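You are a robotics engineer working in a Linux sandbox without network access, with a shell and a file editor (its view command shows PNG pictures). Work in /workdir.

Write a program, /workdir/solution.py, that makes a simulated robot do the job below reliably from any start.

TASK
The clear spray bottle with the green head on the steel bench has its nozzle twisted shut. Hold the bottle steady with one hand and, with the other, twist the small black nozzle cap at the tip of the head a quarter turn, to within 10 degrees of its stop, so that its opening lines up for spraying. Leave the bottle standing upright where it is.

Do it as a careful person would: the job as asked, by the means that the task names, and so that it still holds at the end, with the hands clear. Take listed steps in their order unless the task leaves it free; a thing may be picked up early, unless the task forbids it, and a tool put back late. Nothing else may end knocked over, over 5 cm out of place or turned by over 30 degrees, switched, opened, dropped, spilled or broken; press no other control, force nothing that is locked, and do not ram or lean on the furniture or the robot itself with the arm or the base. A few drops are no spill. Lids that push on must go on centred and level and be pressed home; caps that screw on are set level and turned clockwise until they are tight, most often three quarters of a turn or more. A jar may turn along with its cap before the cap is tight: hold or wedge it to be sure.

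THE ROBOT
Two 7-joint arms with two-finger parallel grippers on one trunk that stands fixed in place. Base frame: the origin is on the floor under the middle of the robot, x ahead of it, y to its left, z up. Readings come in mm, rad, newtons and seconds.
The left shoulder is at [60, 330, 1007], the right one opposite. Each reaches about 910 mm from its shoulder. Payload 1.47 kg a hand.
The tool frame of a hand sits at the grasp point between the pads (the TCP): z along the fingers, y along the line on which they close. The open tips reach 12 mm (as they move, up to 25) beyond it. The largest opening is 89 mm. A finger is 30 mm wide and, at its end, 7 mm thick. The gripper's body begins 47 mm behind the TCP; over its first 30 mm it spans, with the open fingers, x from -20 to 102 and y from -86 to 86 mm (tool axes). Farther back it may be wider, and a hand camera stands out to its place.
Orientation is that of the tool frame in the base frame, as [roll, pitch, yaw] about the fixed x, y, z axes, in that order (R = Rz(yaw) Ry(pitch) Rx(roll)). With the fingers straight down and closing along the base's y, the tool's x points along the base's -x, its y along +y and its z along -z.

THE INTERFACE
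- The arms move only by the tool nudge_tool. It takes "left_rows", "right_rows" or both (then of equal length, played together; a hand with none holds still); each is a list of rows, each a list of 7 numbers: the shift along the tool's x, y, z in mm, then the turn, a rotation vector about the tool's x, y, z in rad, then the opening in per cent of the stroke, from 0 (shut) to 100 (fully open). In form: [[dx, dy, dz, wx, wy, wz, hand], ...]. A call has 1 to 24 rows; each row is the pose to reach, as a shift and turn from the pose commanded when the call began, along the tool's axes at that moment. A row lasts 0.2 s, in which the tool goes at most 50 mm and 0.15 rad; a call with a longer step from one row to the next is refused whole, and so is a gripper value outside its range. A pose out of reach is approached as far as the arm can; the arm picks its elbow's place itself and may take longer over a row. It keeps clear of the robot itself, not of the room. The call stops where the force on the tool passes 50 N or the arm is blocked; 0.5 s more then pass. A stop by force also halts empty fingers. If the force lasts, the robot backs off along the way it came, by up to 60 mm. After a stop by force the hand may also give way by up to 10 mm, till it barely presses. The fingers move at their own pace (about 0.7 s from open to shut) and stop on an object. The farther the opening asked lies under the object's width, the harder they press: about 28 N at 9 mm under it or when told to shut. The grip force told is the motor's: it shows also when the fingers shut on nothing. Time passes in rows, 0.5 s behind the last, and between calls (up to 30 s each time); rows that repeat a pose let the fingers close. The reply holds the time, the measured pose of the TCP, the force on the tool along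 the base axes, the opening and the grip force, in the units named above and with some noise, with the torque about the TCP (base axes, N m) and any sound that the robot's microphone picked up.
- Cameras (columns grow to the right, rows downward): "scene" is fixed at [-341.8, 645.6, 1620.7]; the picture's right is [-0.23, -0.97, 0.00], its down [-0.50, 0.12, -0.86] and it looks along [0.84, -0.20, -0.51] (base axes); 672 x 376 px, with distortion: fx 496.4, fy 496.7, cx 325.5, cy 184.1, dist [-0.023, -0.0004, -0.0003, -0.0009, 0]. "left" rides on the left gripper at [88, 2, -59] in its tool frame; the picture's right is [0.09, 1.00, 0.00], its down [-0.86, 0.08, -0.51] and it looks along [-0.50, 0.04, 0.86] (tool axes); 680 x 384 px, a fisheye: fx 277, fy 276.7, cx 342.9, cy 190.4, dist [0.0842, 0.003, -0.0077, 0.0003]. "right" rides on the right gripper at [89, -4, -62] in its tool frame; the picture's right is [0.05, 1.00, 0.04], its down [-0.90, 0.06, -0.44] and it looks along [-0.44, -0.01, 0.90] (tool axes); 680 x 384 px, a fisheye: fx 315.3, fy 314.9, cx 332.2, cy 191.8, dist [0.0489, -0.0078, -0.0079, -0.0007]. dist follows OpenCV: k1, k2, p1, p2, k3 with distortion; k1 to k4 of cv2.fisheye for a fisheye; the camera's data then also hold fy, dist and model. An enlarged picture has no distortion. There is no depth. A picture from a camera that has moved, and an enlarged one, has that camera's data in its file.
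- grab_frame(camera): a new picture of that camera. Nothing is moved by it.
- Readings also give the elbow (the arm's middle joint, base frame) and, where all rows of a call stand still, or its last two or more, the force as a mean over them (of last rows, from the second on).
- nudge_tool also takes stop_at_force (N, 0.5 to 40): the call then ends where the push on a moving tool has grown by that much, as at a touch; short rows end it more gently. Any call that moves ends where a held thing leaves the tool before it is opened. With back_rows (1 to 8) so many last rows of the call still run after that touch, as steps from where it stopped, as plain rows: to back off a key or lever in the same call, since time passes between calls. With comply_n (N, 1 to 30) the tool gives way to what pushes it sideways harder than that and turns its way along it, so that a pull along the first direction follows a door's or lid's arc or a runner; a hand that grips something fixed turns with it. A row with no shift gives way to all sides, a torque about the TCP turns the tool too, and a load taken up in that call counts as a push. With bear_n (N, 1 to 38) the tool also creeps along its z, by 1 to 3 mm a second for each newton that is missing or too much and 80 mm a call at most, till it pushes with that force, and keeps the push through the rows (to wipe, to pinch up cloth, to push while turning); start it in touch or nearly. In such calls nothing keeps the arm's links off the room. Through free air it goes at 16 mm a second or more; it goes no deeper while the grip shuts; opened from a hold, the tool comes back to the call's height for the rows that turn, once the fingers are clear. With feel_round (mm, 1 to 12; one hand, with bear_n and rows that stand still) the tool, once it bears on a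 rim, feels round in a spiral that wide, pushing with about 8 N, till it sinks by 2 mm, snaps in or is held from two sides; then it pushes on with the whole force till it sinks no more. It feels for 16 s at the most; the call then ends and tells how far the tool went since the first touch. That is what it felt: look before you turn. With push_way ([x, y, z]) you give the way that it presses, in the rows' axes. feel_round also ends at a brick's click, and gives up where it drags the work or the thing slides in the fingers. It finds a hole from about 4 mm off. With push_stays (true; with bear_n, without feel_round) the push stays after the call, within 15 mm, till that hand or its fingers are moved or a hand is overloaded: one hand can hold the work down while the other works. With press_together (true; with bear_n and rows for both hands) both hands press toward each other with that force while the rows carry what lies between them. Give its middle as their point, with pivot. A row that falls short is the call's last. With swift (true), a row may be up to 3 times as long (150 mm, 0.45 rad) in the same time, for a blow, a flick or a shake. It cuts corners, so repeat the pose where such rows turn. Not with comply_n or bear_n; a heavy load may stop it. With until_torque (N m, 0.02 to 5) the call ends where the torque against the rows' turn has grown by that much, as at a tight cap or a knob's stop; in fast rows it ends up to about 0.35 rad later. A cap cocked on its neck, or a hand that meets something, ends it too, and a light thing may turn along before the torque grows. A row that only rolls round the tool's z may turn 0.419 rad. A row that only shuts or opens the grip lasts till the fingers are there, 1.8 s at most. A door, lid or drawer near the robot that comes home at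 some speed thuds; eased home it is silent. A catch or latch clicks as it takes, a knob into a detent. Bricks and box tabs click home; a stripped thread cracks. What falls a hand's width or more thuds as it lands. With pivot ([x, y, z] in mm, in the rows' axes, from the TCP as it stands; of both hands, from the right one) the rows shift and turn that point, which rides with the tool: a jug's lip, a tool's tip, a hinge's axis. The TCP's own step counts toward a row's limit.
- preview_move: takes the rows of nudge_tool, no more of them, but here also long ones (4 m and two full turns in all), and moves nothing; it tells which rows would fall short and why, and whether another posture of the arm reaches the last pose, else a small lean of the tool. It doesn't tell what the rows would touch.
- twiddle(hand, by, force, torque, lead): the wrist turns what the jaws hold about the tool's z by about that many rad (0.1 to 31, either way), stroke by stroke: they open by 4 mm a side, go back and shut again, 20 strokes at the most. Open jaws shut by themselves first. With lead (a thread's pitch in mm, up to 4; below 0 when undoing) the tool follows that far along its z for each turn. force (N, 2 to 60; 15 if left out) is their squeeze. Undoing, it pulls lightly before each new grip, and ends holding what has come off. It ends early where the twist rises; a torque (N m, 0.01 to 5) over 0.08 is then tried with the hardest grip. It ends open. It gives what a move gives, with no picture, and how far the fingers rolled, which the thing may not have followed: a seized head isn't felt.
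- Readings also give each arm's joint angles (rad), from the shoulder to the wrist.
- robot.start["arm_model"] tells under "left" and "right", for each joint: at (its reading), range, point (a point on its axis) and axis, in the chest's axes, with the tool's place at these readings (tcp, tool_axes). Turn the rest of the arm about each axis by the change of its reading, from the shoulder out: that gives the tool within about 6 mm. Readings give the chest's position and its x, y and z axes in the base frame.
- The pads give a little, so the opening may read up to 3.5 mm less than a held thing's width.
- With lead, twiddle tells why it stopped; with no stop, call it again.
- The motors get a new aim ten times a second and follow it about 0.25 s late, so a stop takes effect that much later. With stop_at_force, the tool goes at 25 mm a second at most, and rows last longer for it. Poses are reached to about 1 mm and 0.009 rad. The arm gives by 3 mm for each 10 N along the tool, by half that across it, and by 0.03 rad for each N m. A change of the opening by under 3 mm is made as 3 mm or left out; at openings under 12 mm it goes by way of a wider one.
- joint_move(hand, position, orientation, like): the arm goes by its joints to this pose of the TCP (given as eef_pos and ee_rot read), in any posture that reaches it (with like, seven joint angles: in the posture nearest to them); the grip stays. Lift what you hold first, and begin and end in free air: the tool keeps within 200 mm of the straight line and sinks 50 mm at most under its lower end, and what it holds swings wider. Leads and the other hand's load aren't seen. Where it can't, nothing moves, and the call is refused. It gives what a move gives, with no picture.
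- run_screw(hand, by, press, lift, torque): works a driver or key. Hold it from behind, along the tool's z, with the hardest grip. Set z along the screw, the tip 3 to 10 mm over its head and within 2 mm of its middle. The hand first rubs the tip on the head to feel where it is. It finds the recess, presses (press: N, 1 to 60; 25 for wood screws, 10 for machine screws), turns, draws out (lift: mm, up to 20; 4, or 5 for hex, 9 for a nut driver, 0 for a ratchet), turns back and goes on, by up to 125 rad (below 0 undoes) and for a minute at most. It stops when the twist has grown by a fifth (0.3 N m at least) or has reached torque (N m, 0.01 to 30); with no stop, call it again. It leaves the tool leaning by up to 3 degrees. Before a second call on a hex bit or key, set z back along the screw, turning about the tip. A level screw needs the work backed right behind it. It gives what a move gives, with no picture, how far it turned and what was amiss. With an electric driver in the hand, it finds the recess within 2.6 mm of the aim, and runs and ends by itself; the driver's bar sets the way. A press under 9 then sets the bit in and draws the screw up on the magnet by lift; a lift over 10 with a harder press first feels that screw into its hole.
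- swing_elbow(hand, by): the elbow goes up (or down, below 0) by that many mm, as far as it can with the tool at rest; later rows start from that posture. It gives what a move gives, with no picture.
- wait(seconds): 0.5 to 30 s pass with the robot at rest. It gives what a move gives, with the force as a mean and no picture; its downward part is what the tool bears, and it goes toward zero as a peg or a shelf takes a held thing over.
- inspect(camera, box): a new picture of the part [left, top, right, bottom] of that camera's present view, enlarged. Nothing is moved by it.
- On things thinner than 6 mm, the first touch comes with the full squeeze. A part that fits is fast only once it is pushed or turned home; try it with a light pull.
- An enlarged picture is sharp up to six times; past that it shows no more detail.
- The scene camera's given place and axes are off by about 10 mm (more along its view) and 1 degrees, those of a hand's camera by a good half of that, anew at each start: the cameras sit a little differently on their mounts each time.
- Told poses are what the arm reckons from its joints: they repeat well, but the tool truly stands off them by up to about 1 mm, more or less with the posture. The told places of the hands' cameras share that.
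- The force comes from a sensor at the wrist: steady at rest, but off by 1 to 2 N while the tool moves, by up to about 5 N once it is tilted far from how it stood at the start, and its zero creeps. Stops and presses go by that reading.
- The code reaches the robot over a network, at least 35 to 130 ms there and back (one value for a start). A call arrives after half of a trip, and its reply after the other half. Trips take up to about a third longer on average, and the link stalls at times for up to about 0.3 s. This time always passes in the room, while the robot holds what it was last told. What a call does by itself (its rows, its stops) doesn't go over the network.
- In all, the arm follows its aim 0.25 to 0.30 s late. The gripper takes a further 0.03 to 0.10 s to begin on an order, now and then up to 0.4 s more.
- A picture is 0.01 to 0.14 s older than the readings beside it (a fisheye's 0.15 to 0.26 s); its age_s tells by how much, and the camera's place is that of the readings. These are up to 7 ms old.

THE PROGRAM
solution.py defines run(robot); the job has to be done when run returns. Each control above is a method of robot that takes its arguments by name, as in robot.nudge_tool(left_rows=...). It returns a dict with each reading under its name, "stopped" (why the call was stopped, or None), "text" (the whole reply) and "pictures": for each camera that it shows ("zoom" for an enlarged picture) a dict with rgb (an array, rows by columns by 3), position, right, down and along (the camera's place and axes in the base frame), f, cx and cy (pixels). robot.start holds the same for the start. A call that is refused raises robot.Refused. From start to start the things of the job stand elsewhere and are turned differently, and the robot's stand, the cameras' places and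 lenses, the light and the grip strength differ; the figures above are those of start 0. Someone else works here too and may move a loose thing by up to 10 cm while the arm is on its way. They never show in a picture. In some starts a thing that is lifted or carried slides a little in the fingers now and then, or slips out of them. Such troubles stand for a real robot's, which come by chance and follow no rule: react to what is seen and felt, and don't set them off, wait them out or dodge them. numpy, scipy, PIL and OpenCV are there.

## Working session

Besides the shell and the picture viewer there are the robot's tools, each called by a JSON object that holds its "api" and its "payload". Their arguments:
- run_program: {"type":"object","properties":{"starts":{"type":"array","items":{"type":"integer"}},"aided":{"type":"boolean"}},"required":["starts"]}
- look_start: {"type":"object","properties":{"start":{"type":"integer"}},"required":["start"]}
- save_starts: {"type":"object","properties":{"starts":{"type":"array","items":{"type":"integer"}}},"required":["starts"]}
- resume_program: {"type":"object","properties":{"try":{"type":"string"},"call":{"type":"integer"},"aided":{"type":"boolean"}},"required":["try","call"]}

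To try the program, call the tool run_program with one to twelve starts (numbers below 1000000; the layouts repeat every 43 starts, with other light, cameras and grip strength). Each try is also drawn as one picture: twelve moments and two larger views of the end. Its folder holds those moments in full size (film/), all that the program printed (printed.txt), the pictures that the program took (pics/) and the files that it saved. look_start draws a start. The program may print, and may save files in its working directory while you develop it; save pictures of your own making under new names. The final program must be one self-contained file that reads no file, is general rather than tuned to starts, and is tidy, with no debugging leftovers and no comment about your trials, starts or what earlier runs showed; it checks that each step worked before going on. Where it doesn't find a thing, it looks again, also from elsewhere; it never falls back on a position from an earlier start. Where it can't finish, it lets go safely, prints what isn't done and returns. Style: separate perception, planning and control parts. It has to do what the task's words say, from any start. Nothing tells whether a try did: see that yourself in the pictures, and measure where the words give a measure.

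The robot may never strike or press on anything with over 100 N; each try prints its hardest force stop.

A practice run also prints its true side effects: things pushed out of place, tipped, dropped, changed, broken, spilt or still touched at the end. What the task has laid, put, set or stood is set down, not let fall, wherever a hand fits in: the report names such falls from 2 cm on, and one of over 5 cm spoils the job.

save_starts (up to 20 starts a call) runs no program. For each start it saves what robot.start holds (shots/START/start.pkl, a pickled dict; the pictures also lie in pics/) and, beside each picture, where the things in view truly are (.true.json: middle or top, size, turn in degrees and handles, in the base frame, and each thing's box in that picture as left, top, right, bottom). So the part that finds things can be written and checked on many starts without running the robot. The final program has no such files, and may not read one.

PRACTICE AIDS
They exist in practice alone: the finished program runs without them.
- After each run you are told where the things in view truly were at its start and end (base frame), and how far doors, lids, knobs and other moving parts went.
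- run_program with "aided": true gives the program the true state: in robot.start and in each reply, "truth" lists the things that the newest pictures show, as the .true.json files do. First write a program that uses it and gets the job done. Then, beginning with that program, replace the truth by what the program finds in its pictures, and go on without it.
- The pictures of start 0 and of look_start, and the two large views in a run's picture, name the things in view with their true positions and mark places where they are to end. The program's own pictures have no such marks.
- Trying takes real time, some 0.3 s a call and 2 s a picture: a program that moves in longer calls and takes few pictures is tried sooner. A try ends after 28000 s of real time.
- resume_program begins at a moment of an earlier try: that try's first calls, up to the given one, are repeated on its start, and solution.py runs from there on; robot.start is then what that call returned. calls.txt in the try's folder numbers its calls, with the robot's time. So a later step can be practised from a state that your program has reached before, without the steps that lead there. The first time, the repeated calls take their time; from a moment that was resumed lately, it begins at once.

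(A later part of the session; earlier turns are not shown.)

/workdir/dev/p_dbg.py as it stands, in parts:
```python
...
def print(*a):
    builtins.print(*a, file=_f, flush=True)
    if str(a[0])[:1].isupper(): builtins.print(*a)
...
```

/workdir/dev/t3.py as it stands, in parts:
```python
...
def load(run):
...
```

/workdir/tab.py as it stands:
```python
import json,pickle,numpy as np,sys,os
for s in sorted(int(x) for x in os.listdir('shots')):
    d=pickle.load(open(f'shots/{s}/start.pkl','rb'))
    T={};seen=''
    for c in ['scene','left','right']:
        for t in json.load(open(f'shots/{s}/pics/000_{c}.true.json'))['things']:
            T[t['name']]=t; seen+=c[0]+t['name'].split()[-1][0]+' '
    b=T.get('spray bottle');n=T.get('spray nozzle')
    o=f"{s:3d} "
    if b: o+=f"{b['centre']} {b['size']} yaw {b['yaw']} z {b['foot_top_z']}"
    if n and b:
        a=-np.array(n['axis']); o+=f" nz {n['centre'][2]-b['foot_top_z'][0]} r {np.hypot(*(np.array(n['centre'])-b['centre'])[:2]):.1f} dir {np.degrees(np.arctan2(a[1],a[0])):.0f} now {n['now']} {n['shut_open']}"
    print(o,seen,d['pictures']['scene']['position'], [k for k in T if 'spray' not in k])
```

```bash
cd /workdir/dev; cat p_plan.py
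```

```text
# ---------------------------------------------------------------------------------------------
# Planning
# ---------------------------------------------------------------------------------------------

BODY_TO_NOZZLE = 123.7 * DEG
HOLD_SHORT = 12.0
FINGER_REACH = 25.0
HOLD_STYLES = [(135, 28 * DEG, np.pi), (135, 20 * DEG, np.pi), (135, 10 * DEG, np.pi), (122, 4 * DEG, 0.0)]
TWIST_STYLES = [(-90 * DEG, 90 * DEG), (0.0, 90 * DEG), (90 * DEG, 180 * DEG)]
HAND_BALLS = np.array([(0, 0, -247, 50), (0, 0, -190, 45), (0, 0, -140, 45), (0, 0, -100, 45),
                       (0, 50, -60, 25), (0, -50, -60, 25), (0, 35, -25, 20), (0, -35, -25, 20),
                       (0, 0, 5, 22), (88, 0, -60, 24)], float)
ARM_RADII = [65, 85, 62, 62, 78, 58, 55, 55, 55, 65]
BALL_RADII = np.r_[ARM_RADII, HAND_BALLS[:, 3]]
SHOULDER, UPPER_ARM, FOREARM, HAND = slice(0, 2), slice(0, 4), slice(4, 12), slice(12, None)
WRIST_BACK, WRIST_ASIDE, WRIST_REACH = 247.0, 76.0, 640.0


class Arm:
    """One arm's kinematics; each method works on a batch of postures."""

    def __init__(self, start, hand):
        self.hand = hand
        model = start["arm_model"][hand]
        chest = pose_of(start["chest position"], np.transpose(start["chest axes"]))
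        self.zero = np.array(model["at"])
        self.low, self.high = np.transpose(model["range"])
        self.points = np.array(model["point"]) @ chest[:3, :3].T + chest[:3, 3]
        self.axes = unit(np.array(model["axis"]) @ chest[:3, :3].T)
        self.crosses = np.array([np.cross(np.eye(3), axis) for axis in self.axes])
        tool = chest @ pose_of(model["tcp"], np.transpose(model["tool_axes"]))
        self.tool = pose_of(tool[:3, 3], rotation(turn_vector(tool[:3, :3])))

    def forward(self, postures):
        """The tool's poses, a point on each joint's axis, and these axes."""
        turn, shift = np.tile(np.eye(3), (len(postures), 1, 1)), np.zeros(3)
        points, axes = [], []
        for angle, point, axis, cross in zip((postures - self.zero).T[..., None, None],
                                             self.points, self.axes, self.crosses):
            points.append(turn @ point + shift)
            axes.append(turn @ axis)
            turn = turn @ (np.eye(3) + np.sin(angle) * cross + (1 - np.cos(angle)) * (cross @ cross))
            shift = points[-1] - turn @ point
        return pose_of(shift, turn) @ self.tool, np.stack(points, 1), np.stack(axes, 1)

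    def step(self, postures, aims, elbow_heights=None):
        """The least joint motion toward the aims, which is how the robot follows its rows."""
        tools, points, axes = self.forward(postures)
        miss = np.hstack([(aims - tools)[:, :3, 3] / 1000,
                          turn_vector(aims[:, :3, :3] @ tools[:, :3, :3].swapaxes(1, 2))])
        effects = np.concatenate([np.cross(axes, tools[:, None, :3, 3] - points) / 1000, axes], 2)
        inverse = effects @ np.linalg.inv(effects.swapaxes(1, 2) @ effects + 1e-5 * np.eye(6))
        change = (inverse @ miss[..., None])[..., 0]
        lift = np.cross(axes, points[:, 3:4] - points)[..., 2] * (np.arange(7) < 3)
        lift -= (inverse @ (effects.swapaxes(1, 2) @ lift[..., None]))[..., 0]
        slope = np.linalg.norm(lift, axis=1) + 1e-6
        if elbow_heights is not None:
            change += lift * (np.clip((elbow_heights - points[:, 3, 2]) / slope, -0.25, 0.25) / slope)[:, None]
        change /= np.maximum(1, np.abs(change).max(1, keepdims=True) / 0.4)
        return Step(postures + change, np.linalg.norm(miss, axis=1), 1 / np.linalg.norm(inverse, axis=(1, 2)), slope)

    def elbow_heights(self, postures):
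        return self.forward(postures)[1][:, 3, 2]

    def postures_for(self, aims, present, count):
        """Various postures that reach the aims, and for each the index of its aim."""
        seeds = np.random.default_rng(0).uniform(-1, 1, (count, 7)) * [1.4, 1.0, 1.4, 0.3, 2.5, 1.5, 2.5]
        seeds += [present[0] / 2, 0, present[2] / 2, 1.8, 0, 0.3, 0]
        seeds[0] = present
        index = np.repeat(np.arange(len(aims)), count)
        postures = np.tile(seeds, (len(aims), 1))
        for _ in range(25):
            step = self.step(postures, aims[index])
            postures = np.clip(step.postures, self.low + 0.4, self.high - 0.4)
        return postures[step.miss < 0.002], index[step.miss < 0.002]

    def may_reach(self, course, spare=0):
        x, y, z, _ = (np.linalg.inv(course) @ np.r_[self.points[1], 1]).T
        return np.hypot(np.hypot(x, y) - WRIST_ASIDE, z + WRIST_BACK).max() < WRIST_REACH - spare

    def balls(self, postures):
        """The middles of the balls that stand for the arm and the hand."""
        tools, points, axes = self.forward(postures)
        shoulder, elbow, wrist = points[:, 1], points[:, 3], points[:, 5]
        arm = [shoulder - 130 * UP, shoulder] + [shoulder - k * axes[:, 2] for k in (100, 200)]
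        arm += [elbow] + [wrist + k * axes[:, 4] for k in (280, 210, 140, 70, 0)]
        hand = HAND_BALLS[:, :3] @ tools[:, :3, :3].swapaxes(1, 2) + tools[:, None, :3, 3]
        return np.concatenate([np.stack(arm, 1), hand], 1)


@dataclass
class Step:
    postures: np.ndarray
    miss: np.ndarray
    agility: np.ndarray
    elbow_slope: np.ndarray


def least_gap(balls, others, other_radii):
    """For each posture, the least gap between its balls and the other, fixed ones."""
    gaps = (cdist(balls.reshape(-1, 3), others) - other_radii).min(1)
    return (gaps.reshape(len(balls), -1) - BALL_RADII).min(1)


def room(value, least, ample):
    return (value - least) / (ample - least)


def arm_room(balls, other_balls):
    return room(least_gap(balls, other_balls, BALL_RADII[:len(other_balls)]), 0, 30)


def cramp(rooms):
    """The cost of little room."""
    return np.where(rooms < 0, np.inf, (1 - np.minimum(rooms, 1)) ** 2)


class Rehearsal:
    """Plays a batch of motions on the arm's model and notes the least room that each leaves."""

    def __init__(self, arm, postures, bottle, other_balls, forgiving):
        """Forgiving allows for as little room as the first postures leave."""
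        self.arm, self.postures, self.bottle, self.other_balls = arm, postures, bottle, other_balls
        self.travel, self.rooms = np.zeros(len(postures)), np.inf
        self.note(arm.step(postures, arm.forward(postures)[0]))
        self.allowance = forgiving * np.maximum(0.1 - self.rooms[0], 0)

    def note(self, step, at_bottle=False):
        self.travel += np.where(step.miss < 0.04, np.linalg.norm(step.postures - self.postures, axis=1), np.inf)
        self.postures = step.postures
        balls = self.arm.balls(self.postures)
        own = np.linalg.norm(balls[:, HAND, None] - balls[:, None, UPPER_ARM], axis=3)
        heights = balls[..., 2] - BALL_RADII - self.bottle.foot[2]
        column = np.array([self.bottle.point(0, 0, -depth) for depth in (25, 80, 140, 200)])
        self.rooms = np.minimum(self.rooms, np.column_stack([
            room(np.minimum(self.postures - self.arm.low, self.arm.high - self.postures).min(1), 0.25, 0.6),
            room(step.agility, 0.02, 0.06),
            room((own - BALL_RADII[HAND, None] - BALL_RADII[UPPER_ARM]).min((1, 2)), 0, 40),
            room(heights[:, FOREARM].min(1), 45, 160),
            room(heights[:, HAND].min(1), 25, 80),
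            room(least_gap(balls, column, -np.inf if at_bottle else 55 * self.bottle.scale), 15, 40),
            arm_room(balls, self.other_balls)]))
        return balls

    def follow(self, ways, at_bottle=False):
        """Takes each arm through its poses; gives the places of its balls on the way."""
        return np.stack([self.note(self.arm.step(self.arm.step(self.postures, aims).postures, aims), at_bottle)
                         for aims in ways.swapaxes(0, 1)], 1)

    def swing(self, heights):
        """Swings the elbows to these heights where the side they go to is certain; tells where it did."""
        aims = self.arm.forward(self.postures)[0]
        steps = [self.arm.step(self.postures, aims)]
        for _ in range(9):
            steps.append(self.arm.step(steps[-1].postures, aims, heights))
        swung = np.abs(self.arm.elbow_heights(self.postures) - heights) > 12
        swung &= np.abs(self.arm.elbow_heights(steps[-1].postures) - heights) < 2
        swung &= (np.min([step.elbow_slope for step in steps], 0) > 8) & (steps[-1].elbow_slope > 25)
        for step in steps[1::2]:
            self.note(self.arm.step(np.where(swung[:, None], step.postures, self.postures), aims))
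        return swung

    def keep(self, index):
        self.postures, self.travel, self.rooms = self.postures[index], self.travel[index], self.rooms[index]

    def costs(self):
        return cramp(self.rooms + self.allowance).sum(1) + 0.04 * self.travel


@dataclass
class Route:
    """A posture for the first pose of a course of straight moves, and the arm's balls along that course.

    The way there consists of stretches: poses, and the height to swing the elbow to after them, or None.
    """
    hand: str
    course: list
    posture: np.ndarray
    trace: np.ndarray
    cost: float
    stretches: tuple = ()

    def dearer(self, cost):
        return replace(self, cost=self.cost + cost)


def straight_moves(course):
    legs = len(course) - 1
    return interpolate(course, range(legs + 1), np.linspace(0, legs, 4 * legs + 1)) if legs else course


def cheapest(routes):
    return sorted((route for route in routes if np.isfinite(route.cost)), key=lambda route: route.cost)


def straying(places, first, last):
    """The cost of ways that swing wide or sag, as unseen things may stand there."""
    lengths = np.linalg.norm(places - first, axis=2) + np.linalg.norm(places - last[:, None], axis=2)
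    detour = lengths.max(1) - np.linalg.norm(last - first, axis=1)
    sag = np.minimum(first[2], last[:, 2]) - places[..., 2].min(1)
    return cramp(room(detour, 250, 40)) + cramp(room(sag, 70, 10))


def find_goals(arm, present, courses, bottle, other_balls, variety=120):
    """Postures in which the arm can run any of the courses, as routes that still lack a way there."""
    courses = [course for course in courses if arm.may_reach(course)]
    if not courses:
        return []
    lines = np.array([straight_moves(course) for course in courses])
    postures, index = arm.postures_for(lines[:, 0], present, variety)
    if not len(postures):
        return []
    rehearsal = Rehearsal(arm, postures, bottle, other_balls, forgiving=False)
    traces = rehearsal.follow(lines[index], at_bottle=True)
    costs = rehearsal.costs() + 0.08 * np.linalg.norm(postures - present, axis=1)
    goals = []
    for goal in cheapest(Route(arm.hand, courses[i], *rest) for i, *rest in zip(index, postures, traces, costs)):
        if all(kept.course is not goal.course or np.abs(kept.posture - goal.posture).max() > 0.2 for kept in goals):
            goals.append(goal)
    return goals


def find_routes(arm, present, goals, bottle, other_balls, count=400):
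    """Routes to the goals, the cheapest first. Bent joint moves are tried stretch by stretch; the better go on."""
    if not goals:
        return []
    index, stretches = np.resize(np.arange(min(len(goals), 40)), count), [()] * count
    targets, goal_costs = np.array([goal.posture for goal in goals]), np.array([goal.cost for goal in goals])
    lines = np.array([straight_moves(goal.course) for goal in goals])
    rehearsal = Rehearsal(arm, np.tile(present, (count, 1)), bottle, other_balls, forgiving=True)
    here, strayed, chance = arm.forward(present[None])[0][0, :3, 3], np.zeros(count), np.random.default_rng(0)
    for remaining in (3, 2, 1):
        begin = rehearsal.postures
        bends = chance.normal(size=begin.shape) * chance.random((count, 1)) * [0.4, 0.3, 0.4, 0.2, 0.7, 0.4, 0.9]
        end = begin + (targets[index] - begin) / remaining + bends * (remaining > 1)
        ways = np.stack([arm.forward(postures)[0] for postures in np.linspace(begin, end, 11)[1:]], 1)
        heights = arm.elbow_heights(end)
        rehearsal.follow(ways)
        swung = rehearsal.swing(heights)
        stretches = [(*earlier, added) for earlier, added in zip(stretches, zip(ways, np.where(swung, heights, None)))]
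        strayed = np.maximum(strayed, straying(ways[..., :3, 3], here, lines[index, 0, :3, 3]))
        if remaining > 1:
            to_go = np.linalg.norm(targets[index] - rehearsal.postures, axis=1)
            to_go -= np.linalg.norm(targets[index] - present, axis=1) * (remaining - 1) / 3
            scores = rehearsal.costs() + strayed + goal_costs[index] + 0.5 * to_go
            better = np.resize(np.argsort(scores)[:count // 2], count)
            rehearsal.keep(better)
            index, strayed, stretches = index[better], strayed[better], [stretches[i] for i in better]
    postures, traces = rehearsal.postures, rehearsal.follow(lines[index], at_bottle=True)
    return cheapest(Route(arm.hand, goals[i].course, *rest)
                    for i, *rest in zip(index, postures, traces, rehearsal.costs() + strayed, stretches))


def hold_courses(bottle, placed):
    carry = placed.head @ np.linalg.inv(bottle.head)
    courses = []
    for side, (height, dip, roll) in product((0, np.pi), HOLD_STYLES):
        middle = bottle.foot + height * bottle.scale * UP
        grasp = advanced(pointing(middle, bottle.heading - BODY_TO_NOZZLE + side, dip, roll), -HOLD_SHORT)
        far = advanced(grasp, -120)
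        far[2, 3] = middle[2] + 70
        courses.append([far, advanced(grasp, -75), grasp, carry @ grasp])
    return courses


def cap_pose(bottle):
    """The tool's pose, camera on top, with the fingertips on the cap and just short of the head."""
    on_axis = pose_of(bottle.point(HEAD_FRONT, 0, 0), bottle.head[:3, :3]) @ pointing(np.zeros(3), np.pi, 0, 0)
    return advanced(on_axis, -FINGER_REACH - 3)


def twist_courses(bottle):
    courses = []
    for roll, swing in TWIST_STYLES:
        grasp = advanced(cap_pose(bottle), roll=roll)
        courses.append([advanced(grasp, -60, swing), advanced(grasp, -45, swing / 2), advanced(grasp, -30),
                        grasp, advanced(grasp, roll=100 * DEG)])
    return courses


def viewpoints(hand, mount, target, other_balls):
    """Tool poses high above the bench from which the hand's camera has a free sight of the target."""
    poses = []
    for eye in np.array([(350, 280, 1390), (320, 470, 1390), (350, 150, 1420)]) * [1, SIDE[hand], 1]:
        if (cdist(np.linspace(eye, target, 15)[:-2], other_balls) - BALL_RADII).min() < 20:
            continue
        x, y, z = target - eye
        poses += [pointing(eye, np.arctan2(y, x), np.arctan2(-z, np.hypot(x, y)), roll) @ np.linalg.inv(mount)
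                  for roll in np.arange(0, 360, 30) * DEG]
    return poses


def placements():
    """Ways to shift and turn the bottle on the bench, the slightest first."""
    shifts = [np.zeros(3)] + [rotation(heading * DEG * UP) @ [length, 0, 0]
                              for length in (50, 110, 180, 250, 320, 390, 460) for heading in range(0, 360, 15)]
    return sorted(product(shifts, np.arange(-120, 121, 20) * DEG),
                  key=lambda option: np.linalg.norm(option[0]) / 25 + abs(option[1]))


class Planner:
    """Plans from the postures in which the two arms now stand. Each list of routes has the cheapest first."""

    def __init__(self, arms, postures, bottle):
        self.arms, self.postures, self.bottle = arms, postures, bottle
        self.balls = {hand: arms[hand].balls(postures[hand][None])[0] for hand in HANDS}

    def with_bottle(self, bottle):
        return Planner(self.arms, self.postures, bottle)

    def may_reach(self, hand, courses, spare=0):
        return any(self.arms[hand].may_reach(course, spare) for course in courses)

    def goals(self, hand, courses, other_balls, variety=120):
        return find_goals(self.arms[hand], self.postures[hand], courses, self.bottle, other_balls, variety)

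    def routes(self, hand, goals, other_balls):
        return find_routes(self.arms[hand], self.postures[hand], goals, self.bottle, other_balls)

    def through(self, hand, courses, variety=120):
        """Routes through any of the courses while the other arm stays as it is."""
        other_balls = self.balls[OTHER[hand]]
        return self.routes(hand, self.goals(hand, courses, other_balls, variety), other_balls)

    def holds_for_twist(self, holder, turn):
        """Routes to a hold that, with the bottle turned by so much, lets the other hand twist the cap."""
        twister, turned = OTHER[holder], self.with_bottle(self.bottle.shifted(0, turn))
        courses = hold_courses(self.bottle, turned.bottle)
        twists = self.may_reach(holder, courses) and turned.goals(
            twister, twist_courses(turned.bottle), self.balls[holder][SHOULDER])
        if not twists:
            return []

        def twists_beside(hold):
            rooms = arm_room(np.concatenate([goal.trace for goal in twists]), hold.trace[-1])
            costs = cramp(rooms.reshape(len(twists), -1).min(1))
            return cheapest(goal.dearer(cost) for goal, cost in zip(twists, costs))

        def twist_cost(hold):
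            return min((goal.cost for goal in twists_beside(hold)), default=np.inf)

        goals = cheapest(goal.dearer(twist_cost(goal)) for goal in self.goals(holder, courses, self.balls[twister]))
        holds = sorted(self.routes(holder, goals, self.balls[twister]), key=lambda hold: hold.cost + twist_cost(hold))
        for hold in holds[:30:10]:
            for twist in turned.routes(twister, twists_beside(hold), hold.trace[-1]):
                return [hold.dearer(twist.cost)]
        return []

    def holds(self):
        """Routes to a hold for the job; they turn the bottle on its spot only if the arms need that."""
        routes = []
        for turn in np.array([0, 12, -12, 25, -25, 40, -40]) * DEG:
            penalty = 1.2 + abs(turn) if turn else 0
            if routes and routes[0].cost < penalty + 1:
                break
            routes += [route.dearer(penalty) for hand in HANDS for route in self.holds_for_twist(hand, turn)]
            routes = cheapest(routes)
        return routes

    def moves(self, placed):
        """Routes by which a hand takes the bottle and slides it to this place."""
        return cheapest(route for hand in HANDS for route in self.through(hand, hold_courses(self.bottle, placed)))

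    def workplace(self, is_clear):
        """The nearest place for a bottle that the two hands cannot work on where it stands."""
        tries = 0
        for shift, turn in placements():
            placed = self.bottle.shifted(shift, turn)
            holders = [hand for hand in HANDS if self.may_reach(OTHER[hand], twist_courses(placed), 25)
                       and self.may_reach(hand, hold_courses(placed, placed), 25)]
            if not (holders and any(self.may_reach(hand, hold_courses(self.bottle, placed)) for hand in HANDS)
                    and is_clear(shift)):
                continue
            holds = (route for hand in holders for route in self.with_bottle(placed).holds_for_twist(hand, 0))
            if any(route.cost < 2 for route in holds) and self.moves(placed):
                return placed
            tries += 1
            if tries == 40:
                break
        raise Trouble("the two hands cannot both reach the bottle")
```

```bash
cd /workdir/dev; cat p_perc.py; cat p_eyes.py
```

```text
# ---------------------------------------------------------------------------------------------
# Perception
# ---------------------------------------------------------------------------------------------

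NOZZLE_HEIGHT = 270.0
CAP_WIDTH = 15.2
BODY_THICKNESS = 40.0
HEAD_FRONT = 43.2


@dataclass
class Bottle:
    """The head's pose (x along the nozzle, origin on the bottle's axis) and the bottle's relative size."""
    head: np.ndarray
    scale: float

    def point(self, x, y, z):
        """The place of a point of the model."""
        return self.head[:3, 3] + self.head[:3, :3] @ [x, y, z] * self.scale

    @property
    def foot(self):
        return self.head[:3, 3] - NOZZLE_HEIGHT * self.scale * UP

    @property
    def heading(self):
        return np.arctan2(self.head[1, 0], self.head[0, 0])

    @property
    def lean(self):
        return np.arccos(min(1.0, self.head[2, 2]))

    def distances(self, points):
        """How far the points are from the bottle's axis."""
        return cdist(points, np.linspace(self.foot, self.head[:3, 3], 12)).min(1)

    def shifted(self, shift, turn):
        return replace(self, head=pose_of(self.head[:3, 3] + shift, rotation(turn * UP) @ self.head[:3, :3]))


class Prism:
    """A side profile (x, z; anticlockwise), drawn out along y and padded by a rounding radius."""

    def __init__(self, profile, half_width, rounding):
        self.rounding = rounding
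        ring = np.insert(np.array(profile, float), 1, 0.0, axis=1)
        across = np.array([0.0, 1.0, 0.0])
        self.sides = np.array([ring - half_width * across, ring + half_width * across])
        normals = np.cross(across, unit(np.roll(ring, -1, axis=0) - ring))
        edges = []
        for i, normal in enumerate(normals):
            for side, outward in zip(self.sides, (-across, across)):
                edges.append((side[i], side[(i + 1) % len(ring)], normal, outward))
            if np.cross(normals[i - 1], normal)[1] < 0:
                edges.append((*self.sides[:, i], normal, normals[i - 1]))
        samples = []
        for a, b, *faces in edges:
            count = max(1, round(np.linalg.norm(b - a) / 2.5))
            samples += [(a + (b - a) * (k + 0.5) / count, unit(b - a), *faces) for k in range(count)]
        self.samples = np.array(samples)

    def rim(self, eye):
        """Edge points on the outline as seen from eye: the points, their edges' ways, the ways out."""
        points, ways, first, second = self.samples.transpose(1, 0, 2)
        sight = unit(points - eye)
        seen = (first * sight).sum(1) * (second * sight).sum(1) < 0
        seen &= np.abs((ways * sight).sum(1)) < 0.97
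        outward = unit(np.cross(sight, ways))
        sign = np.sign((outward * (first + second)).sum(1))[:, None]
        return points[seen], (sign * ways)[seen], (sign * outward)[seen]

    def draw(self, mask, project, pixels_per_mm, value):
        near, far = (np.round(16 * project(side)).astype(np.int32) for side in self.sides)
        walls = [np.array([near[i - 1], near[i], far[i], far[i - 1]]) for i in range(len(near))]
        faces = [near, far] + walls
        for face in faces:
            cv2.fillPoly(mask, [face], value, shift=4)
        thickness = max(1, int(2 * self.rounding * pixels_per_mm))
        cv2.polylines(mask, faces, True, value, thickness, shift=4)


SHROUD = Prism([(41.4, 5.8), (-6.3, 5.7), (-22.8, -3.1), (-29.7, -12.6), (-11.3, -15.4), (-9.9, -25.8),
                (10.2, -25.6), (22.5, -14.7), (41.4, -7.3)], 8.8, 1.75)
CAP = Prism([(54.6, 5.9), (44.8, 5.9), (44.8, -5.9), (54.6, -5.9)], 5.9, 1.6)
TRIGGER = Prism([(32, -15), (23, -19), (26, -21), (29, -32), (39, -50), (41, -49), (34, -28)], 5.0, 1.0)
COLLAR = Prism([(10, -32), (-10, -32), (-10, -48), (10, -48)], 10.0, 4.0)


class View:
    """A picture with its camera's geometry."""

    def __init__(self, camera, picture):
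        self.camera = camera
        self.rgb = np.ascontiguousarray(picture["rgb"], np.uint8)
        self.eye = np.array(picture["position"], float)
        self.axes = np.column_stack([picture[name] for name in ("right", "down", "along")])
        self.focal = np.array([picture["f"], picture.get("fy", picture["f"])])
        self.centre = np.array([picture["cx"], picture["cy"]])
        angles = np.linspace(0, 1.4, 2000)
        if picture.get("model") == "fisheye":
            radii = angles * np.polyval([*picture["dist"][::-1], 1], angles ** 2)
        else:
            radii = np.tan(angles)
        self.lens = angles, radii

    def project(self, points):
        local = (points - self.eye) @ self.axes
        aside = np.linalg.norm(local[..., :2], axis=-1, keepdims=True) + 1e-9
        radius = np.interp(np.arctan2(aside, local[..., 2:]), *self.lens)
        return self.centre + self.focal * radius * local[..., :2] / aside

    def rays(self, pixels):
        flat = (pixels - self.centre) / self.focal
        radius = np.linalg.norm(flat, axis=-1, keepdims=True) + 1e-9
        angle = np.interp(radius, *self.lens[::-1])
        return np.concatenate([np.sin(angle) * flat / radius, np.cos(angle)], -1) @ self.axes.T


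def greenness(rgb):
    """How much each pixel has of the head's blue-green, nearly whatever the light on it."""
    red, green, blue = np.moveaxis(rgb.astype(np.float32), -1, 0)
    lead = np.minimum(np.minimum(green - red, 3 * (green - blue) + 0.5 * (green - red)), 3 * (blue - red))
    return lead / np.sqrt(green + red + 20)


def green_patches(rgb, threshold, least):
    """Masks of the blue-green patches of at least so many pixels, the largest first."""
    mask = (cv2.GaussianBlur(greenness(rgb), (0, 0), 0.8) > threshold).astype(np.uint8)
    _, labels, stats, _ = cv2.connectedComponentsWithStats(mask)
    areas = stats[1:, cv2.CC_STAT_AREA]
    return [labels == i + 1 for i in np.argsort(-areas) if areas[i] >= least]


def centroid(mask):
    moments = cv2.moments(mask.astype(np.uint8), True)
    return np.array([moments["m10"], moments["m01"]]) / max(moments["m00"], 1)


def head_axes(fit):
    """The head's axes for a fit [x, y, z, heading, lean about x, lean about y]."""
    return rotation([fit[4], fit[5], 0]) @ rotation(fit[3] * UP)


def render(view, fit, shrink=1, dark_on_top=False):
    """The head as the view would show it: 1 where it is green, 2 where it is black."""
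    axes = head_axes(fit)
    eye = (view.eye - fit[:3]) @ axes
    mask = np.zeros(view.rgb[::shrink, ::shrink].shape[:2], np.uint8)
    in_front = [(COLLAR, eye[2] < -28), (TRIGGER, eye[0] > 2 * eye[2] + 60), (CAP, eye[0] > 43)]
    layers = [(part, 2) for part, ahead in in_front if not ahead] + [(SHROUD, 1)]
    layers += [(part, 2) for part, ahead in in_front if ahead or dark_on_top]
    for part, value in layers:
        part.draw(mask, lambda points: view.project(points @ axes.T + fit[:3]) / shrink,
                  view.focal[0] / np.linalg.norm(eye) / shrink, value)
    return mask


def rough_fits(view, shrink=3):
    """Poses of the head whose green part covers one of the picture's green patches, the best first."""
    small = cv2.blur(view.rgb, (shrink, shrink))[::shrink, ::shrink]
    patches = []
    for threshold in (3.0, 4.5, 1.8):
        for patch in green_patches(small, threshold, 120)[:2]:
            if all((patch & known).sum() < 0.9 * (patch | known).sum() for known in patches):
                patches.append(patch)
    found = []
    for patch in patches:
        way, scored = view.rays(centroid(patch) * shrink), []
        place = view.eye + way * view.focal[0] / shrink * np.sqrt(1800 / patch.sum())
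        for heading in np.arange(-10, 360, 10) * DEG:
            green = render(view, np.r_[place, heading, 0, 0], shrink) == 1
            if not green.any():
                break
            distance = np.linalg.norm(place - view.eye) * np.sqrt(green.sum() / patch.sum())
            aim = unit(place - view.eye) + way - view.rays(centroid(green) * shrink)
            place = view.eye + unit(aim) * max(distance, 90)
            fit = np.r_[place, heading, 0, 0]
            green = render(view, fit, shrink) == 1
            scored.append(((green & patch).sum() / (green | patch).sum(), fit))
        scored = scored[1:]
        found += [item for i, item in enumerate(scored)
                  if item[0] >= max(0.65, scored[i - 1][0], scored[(i + 1) % len(scored)][0])]
    return [fit for _, fit in sorted(found, key=lambda item: -item[0])[:4]]


@dataclass
class Outline:
    """Rays that graze the head, each with the rounded edge of the model that it grazes."""
    view: View
    rays: np.ndarray
    points: np.ndarray
    ways: np.ndarray
    radii: np.ndarray
    expected: int

    def misses(self, fit, scale=1.0, mount=np.zeros(6)):
        """How far each ray passes outside its edge, if the camera is off by mount (shift, turn)."""
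        axes = head_axes(fit)
        eye = (self.view.eye + self.view.axes @ mount[:3] - fit[:3]) @ axes / scale
        rays = self.rays @ rotation(self.view.axes @ mount[3:]).T @ axes
        return ((eye - self.points) * unit(np.cross(rays, self.ways))).sum(1) - self.radii


def trace_outline(view, fit, reach):
    """Finds the colour steps that lie within reach of the outline that the fit predicts."""
    axes = head_axes(fit)
    eye = (view.eye - fit[:3]) @ axes
    drawn = render(view, fit, dark_on_top=True)
    colours = np.sqrt(cv2.GaussianBlur(view.rgb.astype(np.float32), (0, 0), 1.0))
    steps = np.arange(-reach, reach + 0.01, 0.1)
    found, expected = [], 0

    def pixels_of(points):
        return view.project(points @ axes.T + fit[:3]).astype(np.float32)

    for part in (SHROUD, CAP):
        points, ways, outward = part.rim(eye)
        beyond = pixels_of(points + (part.rounding + 1.5) * outward)[None]
        free = cv2.remap(drawn, beyond, None, cv2.INTER_NEAREST, borderValue=1)[0] == 0
        if not free.any():
            continue
        points, ways, outward = points[free], ways[free], outward[free]
        lines = pixels_of(points[:, None] + (part.rounding + steps)[:, None] * outward[:, None])
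        profiles = cv2.remap(colours, lines, None, cv2.INTER_LINEAR, borderMode=cv2.BORDER_REPLICATE)
        if part is SHROUD:
            slopes = -gaussian_filter1d(greenness(profiles ** 2), 2.5, axis=1, order=1)
        else:
            slopes = np.linalg.norm(gaussian_filter1d(profiles, 2.5, axis=1, order=1), axis=2)
        best = np.argmax(slopes * (1 - 0.5 * (steps / reach) ** 2), axis=1)
        index = np.flatnonzero(slopes[np.arange(len(best)), best] > 0.13)
        found.append((view.rays(lines[index, best[index]]), points[index], ways[index],
                      np.full(len(index), part.rounding)))
        expected += len(points)
    if sum(len(rays) for rays, *_ in found) < 20:
        return None
    return Outline(view, *(np.concatenate(column) for column in zip(*found)), expected)


def refine_fit(view, fit):
    """Draws a rough fit onto the picture's edges; gives the share of the outline met, the fit, the outline."""
    for reach in (6.0, 4.0, 2.5, 1.5):
        outline = trace_outline(view, fit, reach)
        if outline is None:
            return 0.0, fit, None
        fit = least_squares(lambda x: np.r_[outline.misses(x), x[4:] / (2 * DEG)], fit, loss="soft_l1",
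                            f_scale=reach / 8, x_scale=[1, 1, 1, DEG, DEG, DEG], max_nfev=15).x
    return (np.abs(outline.misses(fit)) < 0.6).sum() / outline.expected, fit, outline


@dataclass
class Sighting:
    """The head in one picture: its outline, and the fit for a bottle of the model's own size."""
    outline: Outline
    fit: np.ndarray

    def bottle(self, scale):
        eye = self.outline.view.eye
        return Bottle(pose_of(eye + (self.fit[:3] - eye) * scale, head_axes(self.fit)), scale)


def find_head(view, expected):
    """The sighting of the head in an enlarged picture, or None."""
    fits = rough_fits(view)
    if expected is not None:
        fits.append(np.r_[view.eye + (expected.head[:3, 3] - view.eye) / expected.scale, expected.heading, 0, 0])
    share, fit, outline = max((refine_fit(view, fit) for fit in fits), key=lambda item: item[0], default=(0,) * 3)
    return Sighting(outline, fit) if share > 0.7 else None


def locate(sightings, scale=1.03, scale_doubt=0.06):
    """The bottle that suits all sightings best, and the misfit left. Each camera's mount is found along with it."""
    cameras = sorted({sighting.outline.view.camera for sighting in sightings})
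    doubts = np.array([MOUNT_DOUBT * (2 if camera == "scene" else 1) for camera in cameras]).ravel()
    kept = [np.abs(sighting.outline.misses(sighting.fit)) < 0.8 for sighting in sightings]

    def weighted(sighting, misses):
        # Blur swells a whole outline, and neighbouring rays err alike.
        noise = 0.4 + np.linalg.norm(sighting.fit[:3] - sighting.outline.view.eye) / 1500
        return (misses - 0.7 * misses.mean()) / noise * np.sqrt(12 / len(misses))

    def residuals(x):
        mounts = dict(zip(cameras, x[7:].reshape(-1, 6)))
        misses = [weighted(sighting, sighting.outline.misses(x[:6], x[6], mounts[sighting.outline.view.camera])[keep])
                  for sighting, keep in zip(sightings, kept)]
        return np.concatenate([*misses, x[4:6] / DEG, [(x[6] - scale) / scale_doubt], x[7:] / doubts])

    guess = np.r_[sightings[-1].bottle(scale).head[:3, 3], sightings[-1].fit[3:], scale, 0 * doubts]
    found = least_squares(residuals, guess, x_scale="jac")
    return Bottle(pose_of(found.x[:3], head_axes(found.x)), found.x[6]), 2 * found.cost


MOUNT_DOUBT = np.array([4, 4, 7, 0.6 * DEG, 0.6 * DEG, 0.6 * DEG])


class Eyes:
    def __init__(self, robot):
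        self.robot = robot
        self.mounts = {}
        for hand in HANDS:
            view = View(hand, robot.start["pictures"][hand])
            self.mounts[hand] = np.linalg.inv(tool_pose(robot.start, hand)) @ pose_of(view.eye, view.axes)

    def frame(self, camera):
        return View(camera, self.robot.grab_frame(camera=camera)["pictures"][camera])

    def enlarge(self, frame, pixel, radius):
        size = np.array(frame.rgb.shape[1::-1])
        radius = int(np.clip(radius, 14, size[1] / 2 - 1))
        middle = np.clip(pixel, radius, size - radius - 1).astype(int)
        box = np.r_[middle - radius, middle + radius].tolist()
        return View(frame.camera, self.robot.inspect(camera=frame.camera, box=box)["pictures"]["zoom"])

    def sight(self, camera, expected=None):
        """Looks for the head where it is expected, then at the green spots in the picture."""
        frame = self.frame(camera)
        for pixel, radius in likely_spots(frame, expected):
            sighting = find_head(self.enlarge(frame, pixel, radius), expected)
            if sighting:
                return sighting
        return None


def likely_spots(frame, expected):
    """Places in a whole picture that may show the head, as (pixel, radius), the likeliest first."""
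    spots = []
    for threshold in (3.0, 1.8):
        for patch in green_patches(frame.rgb, threshold, 15):
            pixel, radius = centroid(patch), 1.9 * np.sqrt(patch.sum())
            compact = max(cv2.boundingRect(patch.astype(np.uint8))[2:]) < 1.4 * radius < 300
            if compact and all(np.linalg.norm(pixel - known) > 0.4 * size for known, size in spots):
                spots.append((pixel, radius))
    if expected is None:
        return spots[:5]
    middle = expected.point(12, 0, -12)
    pixel, radius = frame.project(middle), 75 * frame.focal[0] / np.linalg.norm(middle - frame.eye)
    offsets = [np.linalg.norm(spot[0] - pixel) / radius for spot in spots]
    nearby = [spots[i] for i in np.argsort(offsets) if 0.2 < offsets[i] < 2.2]
    in_view = np.all((pixel > 0) & (pixel < frame.rgb.shape[1::-1]))
    return [(pixel, radius)] * int(in_view) + nearby[:2]


def clear_ways(frames, bottle):
    return lambda shift: True
```

```bash
cd /workdir/dev; cat t7.py | head -30; cat kin.py | head -30; python3 - <<'E'
import json,glob
f=sorted(glob.glob('/workdir/shots/33/**/*.true.json',recursive=True))
print(f)
print(json.dumps(json.load(open(f[-1])))[:2500])
E
python3 /workdir/tab.py | head -50; tail -30 /workdir/runs/013_start12/dbg.txt | cut -c1-200 | head -5; grep -n "locate\|grip " /workdir/runs/013_start12/dbg.txt | head -30 | cut -c1-200
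```

```text
import sys,time,pickle,json
from kin import truth,start
exec(open('clean.py').read())
np.set_printoptions(precision=2,suppress=True,linewidth=220)
def true_bottle(s):
    T=truth(s);b=T['spray bottle'];n=T['spray nozzle']['centre']
    return Bottle(pose_of([*b['centre'][:2],n[2]],rotation((b['yaw']+123.7)*DEG*UP)),(n[2]-b['foot_top_z'][0])/270)
if __name__=='__main__':
  for s in range(43):
    st=start(s);P=Planner(st);B=true_bottle(s);Q={h:np.array(st[h+'_joint angles']) for h in HANDS};t=time.time()
    for h in HANDS[::-1]:
        r=P.routes(h,Q,[[pointing([330,SIDE[h]*300,1340],-SIDE[h]*25*DEG,52*DEG,np.pi)]],B)
        if not r: print(s,h,'no lookout');continue
        Q[h]=r[0].posture
    if s<3: print(Q)
    o=f'{s:2d} {B.foot} {B.heading/DEG%360:4.0f}'
    for h in HANDS[::-1]:
        H=P.routes(h,Q,hold_courses(B,B),B)
        o+=f' | {h[0]} hold '+' '.join(f'{r.dbg[0]}:{r.cost:.1f}' for r in H)
        T=P.routes(OTHER[h],{**Q,h:H[0].posture} if H else Q,twist_courses(B),B)
        o+=' tw '+' '.join(f'{r.dbg[0]}:{r.cost:.1f}' for r in T)
    print(o,'%.1fs'%(time.time()-t))
import numpy as np, pickle, json
from scipy.spatial.transform import Rotation as Rot
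def skew(a): return np.array([[0,-a[2],a[1]],[a[2],0,-a[0]],[-a[1],a[0],0]])
class Arm:
    def __init__(s,start,side):
        m=start['arm_model'][side]; C=np.array(start['chest axes']).T; c=np.array(start['chest position'])
        s.q0=np.array(m['at']); s.lo,s.hi=np.array(m['range']).T
        s.pt=np.array(m['point'])@C.T+c; ax=np.array(m['axis'])@C.T; s.ax=ax/np.linalg.norm(ax,axis=1)[:,None]
        s.tcp=C@m['tcp']+c; s.R=Rot.from_matrix(C@np.array(m['tool_axes']).T).as_matrix()
        s.K=np.array([skew(a) for a in s.ax]); s.K2=s.K@s.K
    def fk(s,q):
        q=np.atleast_2d(q); n=len(q); R=np.tile(np.eye(3),(n,1,1)); t=np.zeros((n,3)); P=[];A=[]
        for j in range(7):
            p=R@s.pt[j]+t; P.append(p); A.append(R@s.ax[j])
            d=(q[:,j]-s.q0[j])[:,None,None]
            R=R@(np.eye(3)+np.sin(d)*s.K[j]+(1-np.cos(d))*s.K2[j]); t=p-R@s.pt[j]
        return R@s.tcp+t,R@s.R,np.stack(P,1),np.stack(A,1)
    def ik(s,p,R,q,it=60,margin=0.1):
        q=np.array(q,float)
        for i in range(it+1):
            pp,RR,P,A=s.fk(q)
            e=np.hstack([(p-pp)/300,Rot.from_matrix(R@RR.transpose(0,2,1)).as_rotvec()])
            if i==it: break
            J=np.concatenate([np.cross(A,pp[:,None]-P)/300,A],2)
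            dq=(J@np.linalg.solve(J.transpose(0,2,1)@J+0.002*np.eye(6),e[:,:,None]))[:,:,0]
            dq*=np.minimum(1,0.4/(np.abs(dq).max(1,keepdims=True)+1e-9))
            q=np.clip(q+dq,s.lo+margin,s.hi-margin)
        return q,np.linalg.norm(e,axis=1)
def truth(s):
    T={}
['/workdir/shots/33/pics/000_left.true.json', '/workdir/shots/33/pics/000_right.true.json', '/workdir/shots/33/pics/000_scene.true.json']
{"time_s": 0.0, "things": [{"name": "spray bottle", "centre": [727.0, -24.0, 1046.0], "size": [91.0, 50.0, 265.0], "yaw": 37.0, "tilt": 0, "foot_top_z": [913.0, 1178.0], "box": [250, 242, 299, 356]}, {"name": "spray nozzle", "centre": [675.0, -6.0, 1212.0], "handles": [[675.0, -6.0, 1212.0]], "moves": "turns", "axis": [0.94, -0.33, 0.0], "pivot": [676.0, -6.0, 1212.0], "now": 0.0, "shut_open": [0.0, 90.0], "box": [280, 215, 293, 227]}, {"name": "spray trigger", "centre": [693.0, -12.0, 1181.0], "handles": [[688.0, -10.0, 1170.0]], "moves": "turns", "axis": [-0.33, -0.94, 0.0], "pivot": [697.0, -13.0, 1201.0], "now": -0.0, "shut_open": [0.0, 20.0], "box": [274, 226, 287, 249]}, {"name": "spray head", "centre": [722.0, -22.0, 1189.0], "size": [66.0, 82.0, 63.0], "yaw": 37.0, "tilt": 0, "foot_top_z": [1157.0, 1221.0], "box": [255, 206, 289, 243]}]}
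   locate n3 [ 695.71 -203.07 1054.9 ] cap [ 680.44 -156.22 1054.94] hd 108.1 lean 1.7 s 0.995 misfit 16.3
   follow left t 173.8 [667.2, -116.9, 1054.8] F [-0.5, 0.5, -0.6] Fo [0.7, 0.1, -0.2] tw -0.03 op 32.5 0.0  err 0.5 0.005
   follow left t 175.6 [673.7, -135.3, 1054.7] F [0.0, 0.3, -1.3] Fo [0.9, 0.2, 0.0] tw -0.02 op 32.5 0.2  err 0.4 0.005
   grip left t 177.0 [673.8, -135.1, 1054.6] F [0.1, 0.4, -0.7] Fo [0.5, 0.1, -0.2] tw -0.01 op 14.5 28.3  
   roll left t 178.2 [673.4, -135.1, 1054.6] F [-0.3, 1.0, -0.7] Fo [1.2, -0.4, 0.6] tw -0.07 op 14.5 27.7 stopped in row 3 (left hand): the torque grew by the amount asked; the commanded pose is now 
13:   locate n1 [ 724.78 -228.19 1026.18] cap [ 709.52 -179.54 1026.14] hd 107.4 lean 0.0 s 1.030 misfit 0.8
15:   locate n2 [ 706.79 -198.69 1044.9 ] cap [ 692.43 -153.27 1044.69] hd 107.5 lean 0.3 s 0.963 misfit 2.9
22:   locate n3 [ 706.41 -200.17 1049.33] cap [ 692.18 -154.84 1049.06] hd 107.4 lean 0.3 s 0.960 misfit 4.3
29:   locate n4 [ 703.59 -197.46 1051.13] cap [ 689.19 -152.08 1050.91] hd 107.6 lean 0.3 s 0.962 misfit 6.5
35:   locate n5 [ 703.54 -197.42 1051.25] cap [ 689.16 -152.11 1051.03] hd 107.6 lean 0.3 s 0.960 misfit 6.2
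38:   locate n6 [ 703.58 -197.37 1051.24] cap [ 689.19 -152.06 1051.01] hd 107.6 lean 0.4 s 0.960 misfit 6.8
41:   locate n7 [ 703.62 -197.43 1051.22] cap [ 689.24 -152.1  1051.02] hd 107.6 lean 0.4 s 0.961 misfit 7.6
44:   locate n8 [ 703.68 -197.49 1051.2 ] cap [ 689.27 -152.14 1051.03] hd 107.6 lean 0.4 s 0.961 misfit 8.5
47:   locate n9 [ 703.73 -197.51 1051.18] cap [ 689.3  -152.14 1051.03] hd 107.6 lean 0.4 s 0.962 misfit 9.3
51:   locate n10 [ 703.79 -197.56 1051.15] cap [ 689.35 -152.17 1051.02] hd 107.6 lean 0.4 s 0.962 misfit 10.1
54:   locate n11 [ 703.83 -197.59 1051.13] cap [ 689.38 -152.18 1051.01] hd 107.7 lean 0.5 s 0.963 misfit 10.9
57:   locate n12 [ 703.87 -197.62 1051.12] cap [ 689.41 -152.2  1051.03] hd 107.7 lean 0.5 s 0.963 misfit 11.6
58:   grip right t 67.4 [693.2, -194.8, 925.0] F [0.2, 0.0, 0.2] Fo [-0.3, 0.8, -1.2] tw -0.00 op 54.7 0.0  
59:   grip right t 68.8 [693.2, -194.8, 925.0] F [0.3, 0.0, 0.2] Fo [-0.4, 0.8, -1.2] tw 0.00 op 44.9 0.0  
60:   grip right t 70.2 [692.9, -195.1, 925.1] F [-0.1, -0.5, 0.5] Fo [-0.3, 0.7, -1.0] tw -0.12 op 41.1 26.1  
63:   locate n1 [ 701.31 -200.63 1051.1 ] cap [ 687.35 -155.06 1051.13] hd 107.0 lean 0.0 s 0.963 misfit 0.8
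71:   grip left t 80.7 [663.5, -78.2, 1050.1] F [-0.2, 0.7, -0.7] Fo [0.0, 0.0, 0.1] tw -0.03 op 32.0 0.0  
74:   locate n2 [ 702.91 -197.42 1057.37] cap [ 688.24 -151.95 1057.46] hd 107.9 lean 0.1 s 0.965 misfit 2.0
77:   locate n3 [ 704.31 -197.03 1053.29] cap [ 689.42 -151.26 1053.33] hd 108.0 lean 0.1 s 0.972 misfit 5.4
80:   locate n4 [ 704.27 -196.4  1053.29] cap [ 689.28 -150.4  1053.4 ] hd 108.1 lean 0.2 s 0.977 misfit 7.7
83:   grip left t 96.3 [682.7, -129.5, 1053.4] F [-0.5, 0.3, -0.6] Fo [0.2, 0.3, 0.2] tw -0.04 op 14.5 28.0  
96:   grip left t 116.5 [680.4, -130.8, 1053.8] F [-0.3, 0.3, -0.6] Fo [0.9, 0.2, 0.2] tw -0.03 op 26.4 0.1  
97:   grip left t 118.0 [680.4, -130.8, 1053.8] F [-0.2, 0.4, -0.5] Fo [0.9, 0.1, 0.2] tw -0.02 op 32.5 0.1  
106:   grip left t 125.3 [663.3, -72.4, 1054.4] F [-0.1, 0.6, -0.7] Fo [0.9, 0.2, 0.0] tw -0.03 op 32.5 0.0  
109:   locate n5 [ 707.24 -207.94 1052.34] cap [ 693.16 -162.67 1052.14] hd 107.3 lean 0.3 s 0.958 misfit 73.8
110:   locate n1 [ 699.64 -197.34 1056.73] cap [ 685.06 -151.21 1056.76] hd 107.5 lean 0.1 s 0.977 misfit 0.3
113:   locate n2 [ 702.93 -198.52 1053.14] cap [ 688.1  -152.2  1053.34] hd 107.8 lean 0.3 s 0.983 misfit 2.9
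116:   locate n3 [ 702.85 -197.95 1053.45] cap [ 687.86 -151.53 1053.58] hd 107.9 lean 0.6 s 0.985 misfit 6.5
119:   grip left t 140.3 [681.5, -130.9, 1053.9] F [-0.2, 0.6, 0.1] Fo [0.9, 0.4, -0.2] tw -0.03 op 14.5 27.8  
132:   grip left t 151.3 [675.7, -133.4, 1054.9] F [-0.5, 0.8, -0.4] Fo [1.2, 0.2, 0.7] tw -0.03 op 27.2 0.1  Traceback (most recent call last):
  File "/workdir/tab.py", line 2, in <module>
    for s in sorted(int(x) for x in os.listdir('shots')):
                                    ~~~~~~~~~~^^^^^^^^^
FileNotFoundError: [Errno 2] No such file or directory: 'shots'
```

```bash
cd /workdir/dev; cat > views.py <<'E'
import pickle,sys,cv2,numpy as np
L=pickle.load(open(sys.argv[1]+'/log.pkl','rb'))
idx=[int(a) for a in sys.argv[2:]] or range(len(L['views']))
ims=[]
for i in idx:
    im=cv2.imdecode(L['views'][i]['view']['rgb'],1)[...,::-1]
    im=cv2.resize(im,(380,380)).copy()
    cv2.putText(im,'%d %s %s'%(i,L['views'][i]['cam'],'' if L['views'][i]['fit'] is not None else 'NONE'),(5,20),0,0.7,(0,0,255),2)
    ims.append(im)
n=4
while len(ims)%n: ims.append(0*ims[0])
cv2.imwrite('/workdir/dev/views.png',np.vstack([np.hstack(ims[i:i+n]) for i in range(0,len(ims),n)]))
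E
python3 views.py ../runs/013_start33 11 13 14 15 12 16 17 18
```

```text
(no output)
```

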